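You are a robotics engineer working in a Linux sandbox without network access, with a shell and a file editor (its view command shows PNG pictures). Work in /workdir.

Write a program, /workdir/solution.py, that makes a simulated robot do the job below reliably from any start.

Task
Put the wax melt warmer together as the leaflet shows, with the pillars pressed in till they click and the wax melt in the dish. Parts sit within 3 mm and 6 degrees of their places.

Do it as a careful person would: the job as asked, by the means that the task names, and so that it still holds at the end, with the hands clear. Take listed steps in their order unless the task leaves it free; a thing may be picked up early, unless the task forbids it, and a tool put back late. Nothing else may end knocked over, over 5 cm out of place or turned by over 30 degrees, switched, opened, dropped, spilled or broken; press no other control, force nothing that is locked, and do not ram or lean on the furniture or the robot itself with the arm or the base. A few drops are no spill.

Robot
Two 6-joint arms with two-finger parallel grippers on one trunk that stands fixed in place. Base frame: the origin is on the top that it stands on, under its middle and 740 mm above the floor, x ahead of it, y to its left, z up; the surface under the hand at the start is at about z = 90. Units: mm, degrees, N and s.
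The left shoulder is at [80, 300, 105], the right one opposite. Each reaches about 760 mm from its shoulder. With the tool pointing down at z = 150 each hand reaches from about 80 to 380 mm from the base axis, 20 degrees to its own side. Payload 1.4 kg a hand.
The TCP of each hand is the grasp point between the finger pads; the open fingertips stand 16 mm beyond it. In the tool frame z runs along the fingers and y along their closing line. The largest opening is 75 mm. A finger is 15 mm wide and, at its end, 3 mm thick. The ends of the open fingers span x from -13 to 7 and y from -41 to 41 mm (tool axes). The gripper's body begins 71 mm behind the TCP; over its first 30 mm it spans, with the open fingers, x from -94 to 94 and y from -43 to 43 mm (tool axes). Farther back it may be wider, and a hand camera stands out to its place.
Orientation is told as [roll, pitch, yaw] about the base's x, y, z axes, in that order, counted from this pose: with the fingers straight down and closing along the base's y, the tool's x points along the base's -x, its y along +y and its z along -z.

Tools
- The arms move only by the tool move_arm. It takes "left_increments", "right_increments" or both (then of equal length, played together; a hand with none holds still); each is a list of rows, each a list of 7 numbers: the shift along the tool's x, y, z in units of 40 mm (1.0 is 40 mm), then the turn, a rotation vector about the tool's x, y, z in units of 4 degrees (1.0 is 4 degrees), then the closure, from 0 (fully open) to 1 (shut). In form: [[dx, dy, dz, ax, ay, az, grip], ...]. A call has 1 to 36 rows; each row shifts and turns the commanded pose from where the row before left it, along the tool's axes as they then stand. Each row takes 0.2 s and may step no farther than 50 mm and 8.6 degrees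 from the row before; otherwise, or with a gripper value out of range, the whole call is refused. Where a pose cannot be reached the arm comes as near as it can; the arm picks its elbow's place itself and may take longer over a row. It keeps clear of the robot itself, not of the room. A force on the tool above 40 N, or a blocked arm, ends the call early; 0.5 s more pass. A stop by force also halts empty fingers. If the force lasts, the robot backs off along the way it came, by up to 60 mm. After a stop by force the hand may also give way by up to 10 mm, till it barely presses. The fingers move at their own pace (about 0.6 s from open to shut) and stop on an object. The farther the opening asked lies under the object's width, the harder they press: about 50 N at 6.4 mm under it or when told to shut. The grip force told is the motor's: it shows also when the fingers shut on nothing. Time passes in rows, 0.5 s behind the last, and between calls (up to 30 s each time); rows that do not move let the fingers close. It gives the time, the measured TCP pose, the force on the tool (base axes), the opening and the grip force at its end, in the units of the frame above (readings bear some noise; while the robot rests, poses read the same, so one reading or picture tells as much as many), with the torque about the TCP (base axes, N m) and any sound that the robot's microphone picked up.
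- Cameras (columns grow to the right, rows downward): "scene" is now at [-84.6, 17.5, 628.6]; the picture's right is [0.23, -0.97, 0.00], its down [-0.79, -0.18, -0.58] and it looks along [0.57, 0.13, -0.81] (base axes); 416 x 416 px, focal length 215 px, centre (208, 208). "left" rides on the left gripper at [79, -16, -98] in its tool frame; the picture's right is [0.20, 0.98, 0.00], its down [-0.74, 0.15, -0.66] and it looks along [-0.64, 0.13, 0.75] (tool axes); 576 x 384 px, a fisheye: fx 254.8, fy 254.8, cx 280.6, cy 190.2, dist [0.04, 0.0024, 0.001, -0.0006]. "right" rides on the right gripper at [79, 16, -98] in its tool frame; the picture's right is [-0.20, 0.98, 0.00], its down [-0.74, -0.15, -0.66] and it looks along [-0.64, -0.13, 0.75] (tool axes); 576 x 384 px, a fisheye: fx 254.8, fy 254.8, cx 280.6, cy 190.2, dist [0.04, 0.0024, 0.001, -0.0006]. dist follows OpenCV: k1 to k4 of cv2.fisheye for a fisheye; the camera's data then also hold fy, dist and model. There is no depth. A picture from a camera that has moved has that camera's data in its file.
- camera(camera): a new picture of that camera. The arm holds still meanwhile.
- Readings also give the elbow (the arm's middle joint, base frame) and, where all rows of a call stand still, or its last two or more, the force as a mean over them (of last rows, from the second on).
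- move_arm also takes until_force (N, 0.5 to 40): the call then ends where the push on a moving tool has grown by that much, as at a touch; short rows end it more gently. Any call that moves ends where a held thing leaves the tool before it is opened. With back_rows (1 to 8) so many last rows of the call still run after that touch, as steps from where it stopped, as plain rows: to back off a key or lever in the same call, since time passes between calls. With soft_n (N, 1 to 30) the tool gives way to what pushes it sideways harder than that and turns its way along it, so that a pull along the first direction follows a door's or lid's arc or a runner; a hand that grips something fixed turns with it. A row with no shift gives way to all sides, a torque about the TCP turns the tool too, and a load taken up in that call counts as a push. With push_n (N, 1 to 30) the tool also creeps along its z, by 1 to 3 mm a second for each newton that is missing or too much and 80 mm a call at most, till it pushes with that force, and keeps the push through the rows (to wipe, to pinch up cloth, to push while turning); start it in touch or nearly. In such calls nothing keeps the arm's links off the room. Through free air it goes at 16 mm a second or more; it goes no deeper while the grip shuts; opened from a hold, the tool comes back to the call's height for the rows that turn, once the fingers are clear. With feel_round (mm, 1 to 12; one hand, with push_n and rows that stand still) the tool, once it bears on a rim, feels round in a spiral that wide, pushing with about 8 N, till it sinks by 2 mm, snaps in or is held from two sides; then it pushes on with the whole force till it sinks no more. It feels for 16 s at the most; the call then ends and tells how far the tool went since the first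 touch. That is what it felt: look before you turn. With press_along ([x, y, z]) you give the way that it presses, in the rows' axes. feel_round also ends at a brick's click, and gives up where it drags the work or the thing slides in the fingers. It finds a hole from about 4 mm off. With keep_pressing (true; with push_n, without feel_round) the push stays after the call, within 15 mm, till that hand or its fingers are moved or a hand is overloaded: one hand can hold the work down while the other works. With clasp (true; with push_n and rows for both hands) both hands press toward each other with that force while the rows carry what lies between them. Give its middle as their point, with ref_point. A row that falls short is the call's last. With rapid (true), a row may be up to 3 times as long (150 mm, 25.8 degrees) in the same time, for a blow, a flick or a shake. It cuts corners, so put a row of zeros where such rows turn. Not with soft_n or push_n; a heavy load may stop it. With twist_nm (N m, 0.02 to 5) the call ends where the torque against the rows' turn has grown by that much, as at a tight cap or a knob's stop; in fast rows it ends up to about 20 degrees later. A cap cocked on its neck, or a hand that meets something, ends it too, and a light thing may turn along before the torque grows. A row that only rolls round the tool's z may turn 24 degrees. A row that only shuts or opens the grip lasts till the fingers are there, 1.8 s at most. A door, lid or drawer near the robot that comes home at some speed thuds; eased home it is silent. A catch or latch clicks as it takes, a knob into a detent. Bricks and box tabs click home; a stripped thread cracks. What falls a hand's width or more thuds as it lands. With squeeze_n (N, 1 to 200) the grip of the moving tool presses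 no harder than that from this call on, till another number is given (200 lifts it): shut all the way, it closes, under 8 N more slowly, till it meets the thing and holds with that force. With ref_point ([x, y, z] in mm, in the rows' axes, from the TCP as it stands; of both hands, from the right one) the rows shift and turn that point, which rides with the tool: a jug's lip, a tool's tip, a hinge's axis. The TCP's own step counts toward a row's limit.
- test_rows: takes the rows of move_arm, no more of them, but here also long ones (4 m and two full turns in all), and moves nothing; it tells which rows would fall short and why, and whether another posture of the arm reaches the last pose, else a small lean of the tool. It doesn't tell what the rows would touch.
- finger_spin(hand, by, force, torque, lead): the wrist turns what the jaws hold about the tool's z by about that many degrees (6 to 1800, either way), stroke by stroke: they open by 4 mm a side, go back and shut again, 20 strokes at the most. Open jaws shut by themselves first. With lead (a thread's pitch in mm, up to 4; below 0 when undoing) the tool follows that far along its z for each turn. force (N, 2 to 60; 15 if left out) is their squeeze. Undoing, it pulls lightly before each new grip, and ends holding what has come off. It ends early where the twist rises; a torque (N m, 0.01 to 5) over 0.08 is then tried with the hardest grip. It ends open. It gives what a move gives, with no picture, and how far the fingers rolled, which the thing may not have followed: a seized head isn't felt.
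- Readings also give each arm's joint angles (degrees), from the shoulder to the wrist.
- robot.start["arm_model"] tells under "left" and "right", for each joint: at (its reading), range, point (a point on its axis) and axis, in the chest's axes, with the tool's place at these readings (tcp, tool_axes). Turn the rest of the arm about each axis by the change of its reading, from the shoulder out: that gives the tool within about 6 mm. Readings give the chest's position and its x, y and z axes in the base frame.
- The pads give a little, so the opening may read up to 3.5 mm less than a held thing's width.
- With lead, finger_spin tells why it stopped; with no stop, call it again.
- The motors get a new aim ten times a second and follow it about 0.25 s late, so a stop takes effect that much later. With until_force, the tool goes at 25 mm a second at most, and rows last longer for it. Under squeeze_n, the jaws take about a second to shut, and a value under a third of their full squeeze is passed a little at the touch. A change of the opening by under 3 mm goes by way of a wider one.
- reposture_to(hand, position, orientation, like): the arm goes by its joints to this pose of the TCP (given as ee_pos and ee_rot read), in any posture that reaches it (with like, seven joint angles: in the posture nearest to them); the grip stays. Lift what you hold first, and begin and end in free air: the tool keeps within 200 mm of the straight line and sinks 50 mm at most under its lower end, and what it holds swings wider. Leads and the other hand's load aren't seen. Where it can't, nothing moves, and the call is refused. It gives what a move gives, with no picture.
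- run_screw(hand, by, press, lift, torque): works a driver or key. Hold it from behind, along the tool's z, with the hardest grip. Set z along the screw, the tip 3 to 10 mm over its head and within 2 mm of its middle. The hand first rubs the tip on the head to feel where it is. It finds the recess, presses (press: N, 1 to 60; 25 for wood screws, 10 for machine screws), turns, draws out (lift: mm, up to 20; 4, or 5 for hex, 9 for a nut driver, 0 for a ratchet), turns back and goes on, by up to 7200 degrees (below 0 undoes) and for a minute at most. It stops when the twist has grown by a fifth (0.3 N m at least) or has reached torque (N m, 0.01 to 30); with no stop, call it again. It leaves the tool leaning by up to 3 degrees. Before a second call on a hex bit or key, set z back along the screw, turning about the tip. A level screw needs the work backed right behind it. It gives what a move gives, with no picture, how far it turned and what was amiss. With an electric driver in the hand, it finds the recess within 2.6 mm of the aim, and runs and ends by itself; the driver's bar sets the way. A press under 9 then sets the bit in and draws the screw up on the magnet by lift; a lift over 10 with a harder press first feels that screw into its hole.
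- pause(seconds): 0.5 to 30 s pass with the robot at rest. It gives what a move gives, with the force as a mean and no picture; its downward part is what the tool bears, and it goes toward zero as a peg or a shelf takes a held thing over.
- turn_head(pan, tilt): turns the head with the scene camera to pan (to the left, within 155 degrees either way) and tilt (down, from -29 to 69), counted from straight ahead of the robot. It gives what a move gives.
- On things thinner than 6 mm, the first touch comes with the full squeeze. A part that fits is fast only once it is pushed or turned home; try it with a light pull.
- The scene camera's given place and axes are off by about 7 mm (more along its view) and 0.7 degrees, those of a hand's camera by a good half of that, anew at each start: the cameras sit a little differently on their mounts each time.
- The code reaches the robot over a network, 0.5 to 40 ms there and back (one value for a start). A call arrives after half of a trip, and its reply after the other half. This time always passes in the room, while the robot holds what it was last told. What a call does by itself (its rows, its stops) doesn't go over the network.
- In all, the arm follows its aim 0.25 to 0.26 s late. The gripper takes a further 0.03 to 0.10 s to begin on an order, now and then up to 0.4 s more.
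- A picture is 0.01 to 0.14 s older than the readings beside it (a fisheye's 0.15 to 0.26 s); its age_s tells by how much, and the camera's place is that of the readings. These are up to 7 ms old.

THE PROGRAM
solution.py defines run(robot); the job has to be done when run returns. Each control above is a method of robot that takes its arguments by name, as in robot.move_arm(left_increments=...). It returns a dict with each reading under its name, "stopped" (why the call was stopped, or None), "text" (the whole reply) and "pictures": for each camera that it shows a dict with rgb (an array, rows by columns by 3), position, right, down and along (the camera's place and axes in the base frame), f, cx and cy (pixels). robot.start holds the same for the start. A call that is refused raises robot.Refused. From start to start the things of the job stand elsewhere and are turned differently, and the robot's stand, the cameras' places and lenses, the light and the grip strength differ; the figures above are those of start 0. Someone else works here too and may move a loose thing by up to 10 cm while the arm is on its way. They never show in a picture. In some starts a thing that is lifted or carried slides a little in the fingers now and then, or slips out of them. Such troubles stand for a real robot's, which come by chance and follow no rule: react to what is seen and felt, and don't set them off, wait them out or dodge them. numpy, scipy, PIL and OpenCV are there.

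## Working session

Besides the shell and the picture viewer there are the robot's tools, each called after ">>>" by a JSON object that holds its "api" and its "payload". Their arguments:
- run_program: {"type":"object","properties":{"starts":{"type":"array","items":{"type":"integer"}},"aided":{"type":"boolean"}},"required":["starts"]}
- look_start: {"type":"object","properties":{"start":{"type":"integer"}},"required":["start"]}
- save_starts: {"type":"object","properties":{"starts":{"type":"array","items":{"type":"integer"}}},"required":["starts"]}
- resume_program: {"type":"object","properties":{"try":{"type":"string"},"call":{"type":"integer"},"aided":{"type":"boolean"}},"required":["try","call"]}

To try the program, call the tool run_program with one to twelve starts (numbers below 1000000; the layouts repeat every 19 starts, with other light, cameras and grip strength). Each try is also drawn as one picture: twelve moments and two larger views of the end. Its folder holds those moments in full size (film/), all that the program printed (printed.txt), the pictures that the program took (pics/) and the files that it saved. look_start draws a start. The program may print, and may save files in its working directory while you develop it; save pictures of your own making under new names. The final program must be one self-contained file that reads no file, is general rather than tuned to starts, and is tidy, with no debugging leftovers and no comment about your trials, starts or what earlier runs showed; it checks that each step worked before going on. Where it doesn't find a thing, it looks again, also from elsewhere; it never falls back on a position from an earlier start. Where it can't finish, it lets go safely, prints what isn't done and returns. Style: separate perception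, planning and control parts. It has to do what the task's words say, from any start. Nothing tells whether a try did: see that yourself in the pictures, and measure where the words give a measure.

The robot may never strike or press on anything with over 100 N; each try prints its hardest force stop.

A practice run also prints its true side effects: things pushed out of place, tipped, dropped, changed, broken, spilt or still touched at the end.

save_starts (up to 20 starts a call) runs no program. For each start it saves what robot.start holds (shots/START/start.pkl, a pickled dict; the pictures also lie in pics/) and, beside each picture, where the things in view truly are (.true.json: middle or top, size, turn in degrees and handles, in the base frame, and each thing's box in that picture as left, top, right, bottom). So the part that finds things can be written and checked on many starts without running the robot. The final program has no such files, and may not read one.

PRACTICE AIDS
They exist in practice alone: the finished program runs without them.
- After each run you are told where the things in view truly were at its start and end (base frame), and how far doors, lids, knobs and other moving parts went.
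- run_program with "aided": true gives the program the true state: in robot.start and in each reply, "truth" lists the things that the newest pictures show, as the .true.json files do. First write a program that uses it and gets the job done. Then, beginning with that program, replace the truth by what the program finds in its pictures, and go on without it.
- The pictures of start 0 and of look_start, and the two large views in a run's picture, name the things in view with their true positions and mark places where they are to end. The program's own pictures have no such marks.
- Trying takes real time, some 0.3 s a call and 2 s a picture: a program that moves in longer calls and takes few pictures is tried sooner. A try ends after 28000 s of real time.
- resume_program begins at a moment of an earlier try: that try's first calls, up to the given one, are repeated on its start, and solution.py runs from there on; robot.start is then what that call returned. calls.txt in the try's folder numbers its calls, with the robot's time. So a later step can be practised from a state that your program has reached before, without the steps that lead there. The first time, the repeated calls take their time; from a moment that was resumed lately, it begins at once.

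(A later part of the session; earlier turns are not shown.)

```bash
cd /workdir; ls; wc -l src/*.py dev/*.py; cat build.sh; cat src/a_geometry.py
```

```text
build.sh
dev
ed.py
geo.py
lay.py
lg.py
lp.py
mont.py
pics
rp.py
runs
shots
show.py
solution.py
src
st.py
start0
sv.py
t1.py
t10.py
t11.py
t12.py
t13.py
t14.py
t15.py
t16.py
t17.py
t2.py
t3.py
t4.py
t5.py
t6.py
t7.py
t8.py
t9.py
v
  247 src/a_geometry.py
  267 src/b_vision.py
  171 src/c_shapes.py
  153 src/d_calibration.py
  256 src/e_world.py
  202 src/f_planning.py
   85 src/g_control.py
  244 src/h_job.py
   21 dev/core.py
    9 dev/data.py
   25 dev/e1.py
   30 dev/e2.py
   31 dev/e3.py
   18 dev/e4.py
   48 dev/fit0.py
   79 dev/kin.py
    6 dev/replay.py
   80 dev/trace.py
   36 dev/vis.py
 2008 total
#!/bin/sh
cd /workdir
if [ "$1" = final ]; then cat src/*.py > solution.py; else cat src/*.py dev/trace.py > solution.py; fi
python3 -c "import ast;ast.parse(open('solution.py').read())" && wc -l solution.py
"""Assembles the wax melt warmer: tealight, three pillars, ring, dish, wax melt.

Lengths are in mm and angles in degrees; poses are 4x4 matrices. The table top is z = 0.
The file runs from geometry over perception and planning to control and the job itself.
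"""
import itertools
from types import SimpleNamespace

import cv2
import numpy as np
from scipy.linalg import block_diag
from scipy.spatial.transform import Rotation


# ======================================================================================
# Geometry
# ======================================================================================

def pose(position=(0.0, 0.0, 0.0), rotation=None):
    matrix = np.eye(4)
    matrix[:3, 3] = position
    if rotation is not None:
        matrix[:3, :3] = rotation
    return matrix


def turn(axis, angle):
    """Rotation matrix about the x (0), y (1) or z (2) axis."""
    c, s = np.cos(np.radians(angle)), np.sin(np.radians(angle))
    i, j = (axis + 1) % 3, (axis + 2) % 3
    matrix = np.eye(3)
    matrix[i, i], matrix[i, j], matrix[j, i], matrix[j, j] = c, -s, s, c
    return matrix


def upright(x, y, z=0.0, yaw=0.0):
    return pose((x, y, z), turn(2, yaw))


def inverse(matrix):
    return pose(-matrix[:3, :3].T @ matrix[:3, 3], matrix[:3, :3].T)


def apply(matrix, points):
    return np.asarray(points, float) @ matrix[:3, :3].T + matrix[:3, 3]


def step_pose(step):
    """Pose of a step given as a shift and a rotation vector."""
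    return pose(step[:3], cv2.Rodrigues(np.radians(np.asarray(step[3:], float)))[0])


def step_between(start, end):
    """The shift and rotation vector, in the axes of start, that lead to end."""
    change = inverse(start) @ end
    return np.r_[change[:3, 3], Rotation.from_matrix(change[:3, :3]).as_rotvec(degrees=True)]


def adjoint(matrix):
    """Carries small steps from a pose's own axes into the frame that the pose is given in."""
    carry = np.zeros((6, 6))
    carry[:3, :3] = carry[3:, 3:] = matrix[:3, :3]
    carry[:3, 3:] = np.radians(np.cross(matrix[:3, 3], matrix[:3, :3].T).T)
    return carry


def shifted(matrix, shift):
    return pose(matrix[:3, 3] + shift, matrix[:3, :3])


def raised(matrix, height):
    return shifted(matrix, (0.0, 0.0, height))


def backed(tool, distance):
    return shifted(tool, -distance * tool[:3, 2])


def unit(vectors):
    vectors = np.asarray(vectors, float)
    return vectors / (np.linalg.norm(vectors, axis=-1, keepdims=True) + 1e-12)


def bearing(vector):
    return float(np.degrees(np.arctan2(vector[1], vector[0])))


def direction(angle):
    angle = np.radians(angle)
    return np.stack([np.cos(angle), np.sin(angle), np.zeros_like(angle)], -1)


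def wrap(angle, period=360.0):
    return (angle + period / 2) % period - period / 2


def square_grid(reach, spacing):
    line = np.arange(-int(reach / spacing), int(reach / spacing) + 1) * spacing
    return np.stack(np.meshgrid(line, line, 0.0), -1).reshape(-1, 3)


def tilt_of(matrix):
    return float(np.degrees(np.arccos(np.clip(matrix[2, 2], -1, 1))))


class Solid:
    """A convex body, bounded by planes: a point is inside where normal . point <= offset."""

    def __init__(self, normals, offsets):
        length = np.linalg.norm(np.asarray(normals, float), axis=1)
        self.normals = np.asarray(normals, float) / length[:, None]
        self.offsets = np.asarray(offsets, float) / length

    @classmethod
    def box(cls, low, high):
        return cls(np.r_[np.eye(3), -np.eye(3)], np.r_[high, np.negative(low)])

    @classmethod
    def cylinder(cls, radius, bottom, top):
        sides = 20 if radius > 20 else 10
        normals = np.r_[direction(np.arange(sides) * 360.0 / sides), [[0, 0, 1], [0, 0, -1]]]
        return cls(normals, np.r_[np.full(sides, radius), top, -bottom])

    def placed(self, where):
        normals = self.normals @ where[:3, :3].T
        return Solid(normals, self.offsets + normals @ where[:3, 3])

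    def distance(self, points):
        """A lower bound of the points' distance from the body, negative inside it."""
        return (points @ self.normals.T - self.offsets).max(-1)

    def hides(self, eye, points, margin):
        """Tells for each point whether its line of sight passes through the grown body."""
        room = self.offsets + margin - self.normals @ eye
        rate = (points - eye) @ self.normals.T
        crossing = room / np.where(np.abs(rate) < 1e-9, 1e-9, rate)
        enters = np.where(rate <= -1e-9, crossing, 0.0).max(-1)
        leaves = np.where(rate > -1e-9, crossing, 1.0).min(-1)
        return np.maximum(enters, 0.0) < np.minimum(leaves, 1.0)


class Cup(Solid):
    """A body with a round hollow of some depth, whose mouth lies in the xy plane of a pose."""

    def __init__(self, body, mouth, radius, depth):
        super().__init__(body.normals, body.offsets)
        self.mouth, self.radius, self.depth = mouth, radius, depth

    def placed(self, where):
        return Cup(super().placed(where), where @ self.mouth, self.radius, self.depth)

    def hides(self, eye, points, margin):
        near, far = apply(inverse(self.mouth), eye), apply(inverse(self.mouth), points)
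        crossing = near + (far - near) * (near[2] / (near[2] - far[:, 2:] + 1e-9))
        through = np.maximum(np.hypot(crossing[:, 0], crossing[:, 1]), np.hypot(far[:, 0], far[:, 1])) < self.radius - margin
        return super().hides(eye, points, margin) & ~(through & (far[:, 2] > -self.depth - 2.0))


# ======================================================================================
# The arms: kinematics and the shape of a hand
# ======================================================================================

SIDES = {"left": 1.0, "right": -1.0}
POINTING_DOWN = np.diag([-1.0, 1.0, -1.0])
UPPER_ARM, FOREARM, WRIST_LINK = 264.0, (245.0, 60.0), 74.0
WRIST_TO_TCP = np.array([44.0, 0.0, 166.3])
JOINT_LOW = np.array([-140.0, -82.0, 26.0, -84.0, 10.0, -112.0])
JOINT_HIGH = np.array([165.0, 112.0, 170.0, 85.0, 170.0, 112.0])
FULL_OPENING = 75.0


def shoulder(side):
    """Where the arm's first, upright axis passes the height of its second one."""
    return np.array([60.0, 300.0 * SIDES[side], 105.0])


def arm_chain(side, joints):
    """The tool's pose, and a point and the direction of each joint's axis."""
    sign = SIDES[side]
    links = ((2, -sign, 0, (20, 0, 0)), (1, 1, 0, (0, 0, UPPER_ARM)),
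             (1, 1, 90, (FOREARM[0], 0, FOREARM[1])), (1, 1, 90, (0, 0, -WRIST_LINK)),
             (0, sign, 90, (0, 0, 0)), (2, sign, 0, (0, 0, 0)))
    point, rotation, points, axes = shoulder(side), np.eye(3), [], []
    for angle, (axis, sense, zero, link) in zip(joints, links):
        points.append(point)
        axes.append(sense * rotation[:, axis])
        rotation = rotation @ turn(axis, sense * (angle - zero))
        point = point + rotation @ link
    rotation = rotation @ POINTING_DOWN
    return pose(point + rotation @ WRIST_TO_TCP, rotation), np.array(points), np.array(axes)


def forward(side, joints):
    return arm_chain(side, joints)[0]


def joints_for(side, tool):
    """The elbow-up joint angles for a tool pose; a pose too far away gives a straight elbow."""
    sign = SIDES[side]
    wrist = tool[:3, 3] - tool[:3, :3] @ WRIST_TO_TCP - shoulder(side)
    azimuth = bearing(wrist)
    local = turn(2, -azimuth) @ tool[:3, :3] @ POINTING_DOWN
    lean = np.arctan2(local[0, 2], local[2, 2])
    swing = np.degrees(np.arcsin(np.clip(-local[1, 2], -1, 1)))
    roll = np.degrees(np.arctan2(local[1, 0], local[1, 1]))
    out = np.hypot(wrist[0], wrist[1]) - 20.0 + WRIST_LINK * np.sin(lean)
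    up = wrist[2] + WRIST_LINK * np.cos(lean)
    fore = np.hypot(*FOREARM)
    bend = np.arccos(np.clip((out ** 2 + up ** 2 - UPPER_ARM ** 2 - fore ** 2)
                             / (2 * UPPER_ARM * fore), -1, 1))
    rise = np.arctan2(up, out) + np.arctan2(fore * np.sin(bend), UPPER_ARM + fore * np.cos(bend))
    second = 90.0 - np.degrees(rise)
    third = np.degrees(bend + np.arctan2(FOREARM[1], FOREARM[0]))
    fourth = np.degrees(lean) + 180.0 - second - third
    return np.array([-sign * azimuth, second, third, fourth, 90.0 + sign * swing, sign * roll])


def hand_rotation(heading, pitch):
    """Fingers down, closing on a level line, and tipped by pitch toward heading."""
    return turn(2, heading) @ turn(1, -pitch) @ POINTING_DOWN


def hand_solids(opening):
    """The two fingers and the gripper's body, in the tool frame."""
    solids = [Solid.box((-94, -66, -260), (14, 66, -60))]
    for sign in (-1, 1):
        finger = Solid([(0, -sign, 0), (1, 0, 0.04), (0, 0, 1), (0, 0, -1), (-1, 0, 0.81), (0, sign, 0.3)],
                       [0.0, 8.0, 16.5, 70.0, 17.5, 7.2])
        solids.append(finger.placed(pose((0, sign * opening / 2, 0))))
    return solids


def link_solids(side, joints):
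    """The upper arm, the forearm and the wrist, in the base frame."""
    points = arm_chain(side, joints)[1]
    across = direction(90.0 - SIDES[side] * joints[0])
    solids = []
    for start, end, half in ((points[1], points[2], 42.0), (points[2], points[3], 55.0), (points[3], points[4], 40.0)):
        along = unit(end - start)
        link = Solid.box((-20.0, -half, -half), (np.linalg.norm(end - start) + half, half, half))
        solids.append(link.placed(pose(start, np.c_[along, across, np.cross(along, across)])))
    return solids


FIXED_SOLIDS = [Solid.cylinder(55.0, 0.0, 60.0), Solid.cylinder(30.0, 0.0, 250.0)] + [
    solid.placed(upright(*shoulder(side)[:2])) for side in SIDES
    for solid in (Solid.cylinder(55.0, 0.0, 140.0), Solid.box((-38.0, -102.0, 0.0), (38.0, 102.0, 20.0)))]
```

```bash
cd /workdir; cat src/b_vision.py src/c_shapes.py
```

```text
# ======================================================================================
# Perception: pictures, the outlines of the parts, and fitting the one to the other
# ======================================================================================

TABLE_LEVEL = 190.0
# Weights of red, green, blue and warmth (red beyond blue) that give a value which is higher outside
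# an edge than inside it. The last number is 1 where it may be either way round.
DARK = np.array([1 / 3, 1 / 3, 1 / 3, 0.0, 0.0])
EITHER = np.array([1 / 3, 1 / 3, 1 / 3, 0.0, 1.0])
WARM = np.array([0.0, 0.0, 0.0, -1.0, 0.0])
BRASS = np.array([0.0, -0.75, 1.0, 0.0, 0.0])
CREAM = np.array([-1.0, -0.4, 0.4, 0.0, 0.0])
PURPLE = np.array([-0.35, 1.0, -0.5, 0.0, 0.0])
WOOD = np.array([-0.8, 0.0, 1.0, 0.0, 0.0])
WEIGHTS, TWO_WAY = slice(9, 13), 13


class View:
    """One picture with its lens, balanced so that the table is a neutral grey.

    pose is where its camera is believed to be, and blockers are the robot's solids in its frame.
    """

    def __init__(self, picture):
        self.focal = picture["f"]
        self.centre = np.array([picture["cx"], picture["cy"]], float)
        self.distortion = picture["dist"] if picture.get("model") == "fisheye" else None
        left, _, right = np.linalg.svd(np.c_[picture["right"], picture["down"], picture["along"]])
        self.told_pose = pose(picture["position"], left @ right)
        self.pose, self.camera, self.joints, self.fingers, self.blockers = self.told_pose, None, None, [], []
        self.image = np.asarray(picture["rgb"], np.float32)
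        self.lit = cv2.erode((cv2.blur(self.image.max(2), (5, 5)) > 9).astype(np.uint8), np.ones((5, 5)),
                             borderValue=0)
        self.image = self.image * (TABLE_LEVEL / self._table_colour()).astype(np.float32)
        self.image = np.dstack([self.image, np.maximum(self.image[..., 0] - self.image[..., 2], 0.0)])
        self._slopes = {}

    def _table_colour(self):
        grid = np.stack(np.meshgrid(np.arange(100, 600, 10), np.arange(-200, 450, 10), 0), -1)
        pixels = self.project(apply(inverse(self.told_pose), grid.reshape(-1, 3)))
        pixels = pixels[self.shows(pixels)]
        colours = self.colours(pixels) if len(pixels) > 50 else self.image[self.lit > 0]
        colours = colours[np.ptp(colours, axis=1) <= 0.25 * colours.max(1)]
        level = colours.mean(1)
        low, high = np.percentile(level, (45, 80))
        return colours[(level >= low) & (level <= high)].mean(0)

    def project(self, points):
        """Pixels of points given in the camera's frame."""
        across = np.hypot(points[..., 0], points[..., 1]) + 1e-9
        if self.distortion is None:
            radius = across / np.maximum(points[..., 2], 1e-3)
        else:
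            angle = np.arctan2(across, points[..., 2])
            square, k = np.minimum(angle * angle, 2.5), self.distortion
            radius = angle * (1 + square * (k[0] + square * (k[1] + square * (k[2] + square * k[3]))))
        return self.centre + self.focal * points[..., :2] * (radius / across)[..., None]

    def pixels(self, points):
        """Pixels of points given in the base frame."""
        return self.project(apply(inverse(self.pose), points))

    def blockers_placed(self):
        return [solid.placed(self.pose) for solid in self.blockers]

    def shows(self, pixels):
        return self._sample(self.lit, pixels, cv2.INTER_NEAREST) > 0

    def channels(self, pixels):
        return self._sample(self.image, pixels, cv2.INTER_LINEAR)

    def colours(self, pixels):
        return self.channels(pixels)[..., :3]

    def bare(self, pixels):
        """Tells which pixels look like the table, in light or shade."""
        colours = self.colours(pixels)
        level = colours.mean(-1)
        return (level > 0.5 * TABLE_LEVEL) & (np.ptp(colours, axis=-1) < 0.13 * level)

    def slopes(self, pixels, blur):
        """The colour steps across the picture's columns and rows, at a given scale."""
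        if blur not in self._slopes:
            soft = cv2.GaussianBlur(self.image, (0, 0), blur)
            gain = np.hypot(blur, 0.9) * 2.5 / 8
            self._slopes[blur] = [cv2.Sobel(soft, -1, dx, 1 - dx, scale=gain) for dx in (1, 0)]
        return [self._sample(image, pixels, cv2.INTER_LINEAR) for image in self._slopes[blur]]

    @staticmethod
    def _sample(image, pixels, how):
        count = pixels.size // 2
        places = np.zeros((count // 256 + 1, 256, 2), np.float32)
        places.reshape(-1, 2)[:count] = np.clip(pixels, -9, 9999).reshape(-1, 2)
        values = cv2.remap(image, places, None, how).reshape(-1, *image.shape[2:])
        return values[:count].reshape(pixels.shape[:-1] + image.shape[2:])


def edge_rows(points, tangents, outward, colour, keep=None):
    """Edge points as rows of: position, tangent, outward direction, colour weights."""
    rows = np.hstack([np.broadcast_to(part, (len(points), np.shape(part)[-1]))
                      for part in (points, tangents, outward, colour)])
    return rows if keep is None else rows[keep]


def moved_edges(where, rows):
    rotation = where[:3, :3].T
    return np.c_[apply(where, rows[:, :3]), rows[:, 3:6] @ rotation, rows[:, 6:9] @ rotation, rows[:, 9:]]


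def rim_edges(eye, radius, height, colour, facing=(-1.0, 1.0), centre=(0.0, 0.0, 0.0), count=None):
    """Points of a level circle, where the wall under it faces the eye by a cosine in facing."""
    count = count or int(np.clip(radius * 2.0, 14, 84))
    outward = direction((np.arange(count) + 0.5) * 360.0 / count)
    points = outward * radius + centre + (0, 0, height)
    cosine = (unit(eye - points) * outward).sum(1)
    return edge_rows(points, np.cross((0, 0, 1), outward), outward, colour,
                     (cosine >= facing[0]) & (cosine < facing[1]))


def line_edges(start, end, outward, colour, spacing=3.5):
    start, end = np.asarray(start, float), np.asarray(end, float)
    count = max(int(np.linalg.norm(end - start) / spacing), 1)
    return edge_rows(start + np.outer((np.arange(count) + 0.5) / count, end - start),
                     unit(end - start), outward, colour)


def wall_edges(eye, radius, bottom, top, colour):
    """The two straight sides of an upright cylinder as the eye sees them."""
    spread = np.degrees(np.arccos(min(radius / (np.hypot(*eye[:2]) + 1e-9), 1.0)))
    sides = direction(bearing(eye) + np.array([-spread, spread]))
    rows = np.vstack([line_edges(side * radius + (0, 0, bottom), side * radius + (0, 0, top), side, colour)
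                      for side in sides])
    return rows if np.hypot(*eye[:2]) > radius + 0.3 * abs(eye[2] - top) else rows[:0]


def outline_edges(eye, radius, bottom, top, colour):
    """The whole silhouette of an upright cylinder."""
    far, near = (-1.0, -0.02), (0.02, 1.0)
    return np.vstack([rim_edges(eye, radius, top, colour, far if eye[2] > top else near),
                      rim_edges(eye, radius, bottom, colour, far if eye[2] < bottom else near),
                      wall_edges(eye, radius, bottom, top, colour)])


def box_edges(eye, low, high, colour):
    """The silhouette of a box."""
    bounds, axes, rows = np.array([low, high], float), np.eye(3), []
    for axis, first, second in itertools.product(range(3), (0, 1), (0, 1)):
        faces = (((axis + 1) % 3, first), ((axis + 2) % 3, second))
        if sum((eye[k] - bounds[end, k]) * (end - 0.5) > 0 for k, end in faces) == 1:
            corner = sum(axes[k] * bounds[end, k] for k, end in faces)
            outward = unit(sum(axes[k] * (end - 0.5) for k, end in faces))
            rows.append(line_edges(corner + axes[axis] * (low[axis] + 3), corner + axes[axis] * (high[axis] - 3),
                                   outward, colour, 5.0))
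    return np.vstack(rows)


def finger_edges(eye, opening):
    """The silhouette of the fingers' ends, in the tool frame."""
    back = ((7.02, 2.13, 17.01), (7.49, 7.01, -12.75), (8.01, 19.83, -44.87))
    pad = ((4.81, 0.0, 15.56), (-5.54, 0.0, 14.29), (-25.58, 0.0, -10.4))
    rows = []
    for sign in (-1, 1):
        for corners, outward in ((back, sign), (pad, -sign)):
            if corners is pad and sign * eye[1] > opening / 2 - 6:
                continue
            corners = np.array(corners) * (1, sign, 1) + (0, sign * opening / 2, 0)
            for start, end in zip(corners, corners[1:]):
                margin = 0.12 * (end - start)
                rows.append(line_edges(start + margin, end - margin, (0, outward, 0), DARK, 2.0))
    return np.vstack(rows)


def edge_normals(view, points, tangents, outward):
    """Pixels of edge points given in the camera's frame, and their outward normals there."""
    pixels = view.project(points)
    along = unit(view.project(points + 0.3 * tangents) - pixels)
    normals = np.stack([-along[..., 1], along[..., 0]], -1)
    side = np.sign(((view.project(points + 0.3 * outward) - pixels) * normals).sum(-1))
    return pixels, normals * side[..., None]


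def edge_scores(view, rows, rotations, positions, blur):
    """How well the edges meet the picture, from -1 to 1, for many poses in the camera's frame."""
    scores = []
    for first in range(0, len(positions), 4000):
        chunk = slice(first, first + 4000)
        turned = [np.einsum("gij,nj->gni", rotations[chunk].astype(np.float32),
                            rows[:, k:k + 3].astype(np.float32), optimize=True) for k in (0, 3, 6)]
        pixels, normals = edge_normals(view, turned[0] + positions[chunk, None].astype(np.float32), *turned[1:])
        across, down = [(slope * rows[:, WEIGHTS].astype(np.float32)).sum(-1) for slope in view.slopes(pixels, blur)]
        square = across * normals[..., 0] + down * normals[..., 1]
        size = np.hypot(across, down) + 1e-6
        agreement = (square / size) ** 3 * size / (size + 10.0)
        agreement = np.where(rows[:, TWO_WAY] > 0, 1.3 * np.abs(agreement) - 0.3, agreement)
        scores.append((agreement * view.shows(pixels)).mean(1))
    return np.concatenate(scores)


def find_edges(view, rows, reach):
    """Looks along each normal for the nearest clear edge: its pixel, the normal, and its contrast."""
    pixels, normals = edge_normals(view, rows[:, :3], rows[:, 3:6], rows[:, 6:9])
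    along = np.c_[-normals[:, 1], normals[:, 0]]
    offsets = np.arange(-reach - 1.25, reach + 1.26, 0.5)
    line = pixels[:, None] + normals[:, None] * offsets[:, None]
    profile = sum((view.channels(line + k * along[:, None]) * rows[:, None, WEIGHTS]).sum(-1) for k in (-1, 0, 1)) / 3
    rise = (profile[:, 3:] + profile[:, 2:-1] - profile[:, 1:-2] - profile[:, :-3]) / 2
    rise = np.where(rows[:, TWO_WAY, None] > 0, np.abs(rise), rise)
    middles = (offsets[3:] + offsets[:-3])[1:-1] / 2
    before, here, after = rise[:, :-2], rise[:, 1:-1], rise[:, 2:]
    peaks = np.where((here >= before) & (here >= after), here, 0.0)
    best = np.argmax(peaks * np.exp(-0.5 * (middles / reach) ** 2), 1)
    pick = np.arange(len(rows)), best
    curve = np.minimum(before[pick] - 2 * here[pick] + after[pick], -1e-6)
    offset = middles[best] + 0.5 * np.clip(0.5 * (before[pick] - after[pick]) / curve, -1, 1)
    return pixels + normals * offset[:, None], normals, peaks[pick]


class Fit:
    """Fits the pose of a shape in the camera's frame to the edges in a view.

    edges_at gives the shape's visible edge rows for a pose. The fit starts at start and is held to
    expected by covariance, which is told as a step in the shape's own axes.
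    """

    NOISE, HALO = 0.45, 0.2
    VAGUE = np.diag(np.array([50.0, 50.0, 50.0, 20.0, 20.0, 20.0]) ** -2)

    def __init__(self, view, edges_at, expected, covariance, start=None, reaches=(5, 4, 3, 2, 2), tolerance=1.0):
        self.pose = expected if start is None else start
        self.covariance, self.share, self.count, self.surprise = covariance, 0.0, 0, 0.0
        prior = np.zeros((7, 7))
        prior[:6, :6], prior[6, 6] = np.linalg.inv(covariance), self.HALO ** -2
        halo = 0.0
        for reach in reaches:
            rows = edges_at(self.pose)
            if len(rows) >= 8:
                rows = rows[view.shows(view.project(apply(self.pose, rows[:, :3])))]
            if len(rows) < 8:
                return
            found, normals, contrast = find_edges(view, moved_edges(self.pose, rows), reach)
            trust = np.clip((contrast - 2.0) / 10.0, 0.0, 1.0)
            # Blur lets the bright side of an edge spread a little; the fit allows for that.
            spread = np.sign(rows[:, WEIGHTS][:, :3].sum(1)) * (1.0 - rows[:, TWO_WAY])

            def misfit(where):
                return ((view.project(apply(where, rows[:, :3])) - found) * normals).sum(1) + halo * spread

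            for _ in range(3):
                error = misfit(self.pose)
                slope = np.c_[np.array([misfit(self.pose @ step_pose(0.01 * axis)) - error
                                        for axis in np.eye(6)]).T / 0.01, spread]
                weight = trust / (1 + (error / max(0.4 * tolerance ** 2, (reach - 1) / 3)) ** 2) / self.NOISE ** 2
                normal = slope.T @ (slope * weight[:, None]) + prior
                pull = prior @ np.r_[step_between(expected, self.pose), halo]
                step = -np.linalg.solve(normal, slope.T @ (weight * error) + pull)
                self.pose, halo = self.pose @ step_pose(step[:6]), halo + step[6]
        self.rows, self.error = rows, misfit(self.pose)
        self.matched = (np.abs(self.error) < tolerance) & (contrast > 3.0)
        self.count, self.share = int(self.matched.sum()), float(self.matched.mean())
        self.covariance = np.linalg.inv(normal)[:6, :6]
        departure = step_between(expected, self.pose)
        self.surprise = float(np.sqrt(departure @ prior[:6, :6] @ departure))
        # What the picture says without the expectation: a step from the fitted pose, and its covariance.
        self.own_covariance = np.linalg.inv(np.linalg.inv(self.covariance) - prior[:6, :6] + self.VAGUE)
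        self.own_step = self.own_covariance @ prior[:6, :6] @ departure


# ======================================================================================
# Perception: the shapes of the things. Each frame has its origin under the thing's middle.
# ======================================================================================

HOLE_CIRCLE = 43.4
HOLES = direction(np.array([90.0, 210.0, 330.0])) * HOLE_CIRCLE
FAR_SIDE, NEAR_SIDE = (-1.0, -0.02), (0.25, 1.0)
NEAR = 230.0


class Shape:
    """What a kind of thing looks like.

    period is the yaw after which it looks the same, or None if it is round. A search tries places that
    lie spacing apart, at each of turns, and where the top has the tint, if one is given.
    """

    name, radius, height, period = "", 0.0, 0.0, None
    spacing, turns, tint, lever, least_merit, tolerance = 3.0, (0.0,), None, 0.0, 0.4, 1.0

    def solid(self):
        return Solid.cylinder(self.radius, 0.0, self.height)

    def cover(self):
        """The solid by which it hides other things."""
        return self.solid()

    def outline(self, eye):
        """The edges by which it is searched for."""
        raise NotImplementedError

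    def marks(self, eye):
        """The edges that tell its yaw."""
        return np.zeros((0, 14))

    def close_up(self, eye):
        """The edges that are fitted from near by."""
        return self.outline(eye)

    def edges(self, eye):
        return np.vstack([self.close_up(eye) if np.linalg.norm(eye) < NEAR else self.outline(eye), self.marks(eye)])


class Base(Shape):
    name, radius, height, period, spacing = "slate base", 58.0, 22.0, 120.0, 4.0

    def outline(self, eye):
        return np.vstack([outline_edges(eye, self.radius, 0.0, self.height, DARK),
                          rim_edges(eye, self.radius, self.height, -DARK, NEAR_SIDE),
                          rim_edges(eye, 20.7, self.height, DARK, FAR_SIDE)])

    def marks(self, eye):
        return np.vstack([rim_edges(eye, 5.9, self.height, DARK, centre=hole) for hole in HOLES])


class Ring(Shape):
    name, radius, height, period, spacing = "dish ring", 54.0, 9.0, 120.0, 4.0
    bore = 25.0

    def outline(self, eye):
        return np.vstack([outline_edges(eye, self.radius, 0.0, self.height, DARK),
                          rim_edges(eye, self.bore, 0.0, -DARK, FAR_SIDE),
                          rim_edges(eye, self.bore, self.height, -DARK, NEAR_SIDE)])

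    def close_up(self, eye):
        return np.vstack([outline_edges(eye, self.radius, 0.0, self.height, EITHER),
                          rim_edges(eye, self.bore, self.height, DARK, FAR_SIDE),
                          rim_edges(eye, self.bore, self.height, EITHER, NEAR_SIDE)])

    def marks(self, eye):
        return np.vstack([rim_edges(eye, 5.3, self.height, DARK, centre=hole, count=18) for hole in HOLES])


class Tealight(Shape):
    name, radius, height, least_merit = "tealight", 19.0, 16.0, 0.52

    def outline(self, eye):
        return rim_edges(eye, 18.7, self.height, CREAM)

    def close_up(self, eye):
        return np.vstack([rim_edges(eye, 18.4, self.height, 2.0 * WARM),
                          outline_edges(eye, self.radius, 0.4, self.height, EITHER)])


class Dish(Shape):
    name, radius, height, spacing, least_merit = "melt dish", 29.0, 32.0, 2.5, 0.27
    bore, foot, floor = 26.1, 11.0, 15.5

    def solid(self):
        return Cup(super().solid(), pose((0.0, 0.0, self.height)), self.bore, self.height - self.floor)

    def outline(self, eye):
        blur = max(np.linalg.norm(eye) / 170.0 - 2.0, 0.0)
        return np.vstack([rim_edges(eye, 25.0 - blur, self.height, DARK, (-1.0, 0.15)),
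                          rim_edges(eye, self.radius + blur, self.height, -DARK)])

    def close_up(self, eye):
        return np.vstack([rim_edges(eye, self.bore, 31.3, DARK, (-1.0, 0.0)),
                          rim_edges(eye, self.radius, 31.5, EITHER, FAR_SIDE),
                          rim_edges(eye, self.radius, 10.4, EITHER, (0.02, 1.0)),
                          wall_edges(eye, self.radius, 13.0, 30.0, EITHER)])


class Melt(Shape):
    name, radius, height, tint, tolerance = "wax melt", 14.5, 19.0, PURPLE, 1.4

    def outline(self, eye):
        return np.vstack([rim_edges(eye, 13.8, self.height, PURPLE, FAR_SIDE, count=40),
                          rim_edges(eye, 13.4, 0.0, PURPLE, (0.02, 1.0), count=40),
                          wall_edges(eye, 14.0, 3.0, 18.0, PURPLE)])


class Pillar(Shape):
    name, radius, height = "brass pillar", 7.5, 98.0
    spigot, shoulder = 11.0, 89.0

    def cover(self):
        return Solid.cylinder(self.radius, 0.0, self.shoulder)

    def outline(self, eye):
        return np.vstack([wall_edges(eye, self.radius, self.spigot + 2, self.shoulder - 1, BRASS),
                          rim_edges(eye, self.radius, self.shoulder, BRASS, FAR_SIDE)])

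    def close_up(self, eye):
        slant = np.hypot(*eye[:2]) / np.linalg.norm(eye)
        return np.vstack([wall_edges(eye, self.radius, self.spigot + 2, self.shoulder - 1, BRASS),
                          rim_edges(eye, self.radius, self.shoulder, WARM, (-0.7 * slant, 0.0), count=36),
                          rim_edges(eye, self.radius, self.spigot - 0.3, WARM, (0.0, 0.6 * slant), count=36),
                          rim_edges(eye, 4.8, 0.0, WARM, (0.3 * slant, 1.0), count=30),
                          rim_edges(eye, 2.0, self.height, WARM, (-1.0, -0.3 * slant), count=18)])


class Rack(Shape):
    name, radius, height, period = "pillar rack", 74.0, 22.0, 180.0
    spacing, turns, tint = 6.0, np.arange(0.0, 180.0, 7.5), WOOD
    corners = ((-70.0, -25.0, 0.0), (70.0, 25.0, 22.0))
    slots = [pose((along, 0.0, 11.0)) for along in (-45.0, 0.0, 45.0)]

    def solid(self):
        return Solid.box(*self.corners)

    def outline(self, eye):
        return box_edges(eye, *self.corners, WOOD)


class Leaflet(Shape):
    """A sheet that leans back toward +y. The origin lies under the middle of its last picture."""

    name, radius, height, period = "leaflet", 60.0, 60.0, 360.0
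    spacing, turns, tint, lever = 4.0, np.arange(10.0, 171.0, 2.0), PURPLE, 200.0
    sheet = pose((-150.0, -30.4, 0.0), turn(0, 63.0))
    # The dark ovals of its print: across and up the sheet, and the two half widths.
    ovals = ((-151, 190, 46, 31), (-51, 182, 46, 31), (151, 221, 28, 18), (49, 100, 40, 23),
             (48, 42, 44, 28), (150, 67, 45, 45))

    def solid(self):
        behind = -self.sheet[:3, 2]
        box = Solid.box((-360.0, -31.0, 0.0), (60.0, 165.0, 266.0))
        return Solid(np.vstack([box.normals, -behind]), np.r_[box.offsets, -behind @ self.sheet[:3, 3]])

    def outline(self, eye):
        around = direction(np.arange(0.0, 360.0, 20.0))
        rows = [edge_rows(around * (wide, tall, 0) + (across, up, 0), np.cross((0, 0, 1), around / (wide, tall, 1)) * wide,
                          around, DARK) for across, up, wide, tall in self.ovals]
        return moved_edges(self.sheet, np.vstack(rows))


BASE, RING, TEALIGHT, DISH, MELT = Base(), Ring(), Tealight(), Dish(), Melt()
PILLAR, RACK, LEAFLET = Pillar(), Rack(), Leaflet()
```

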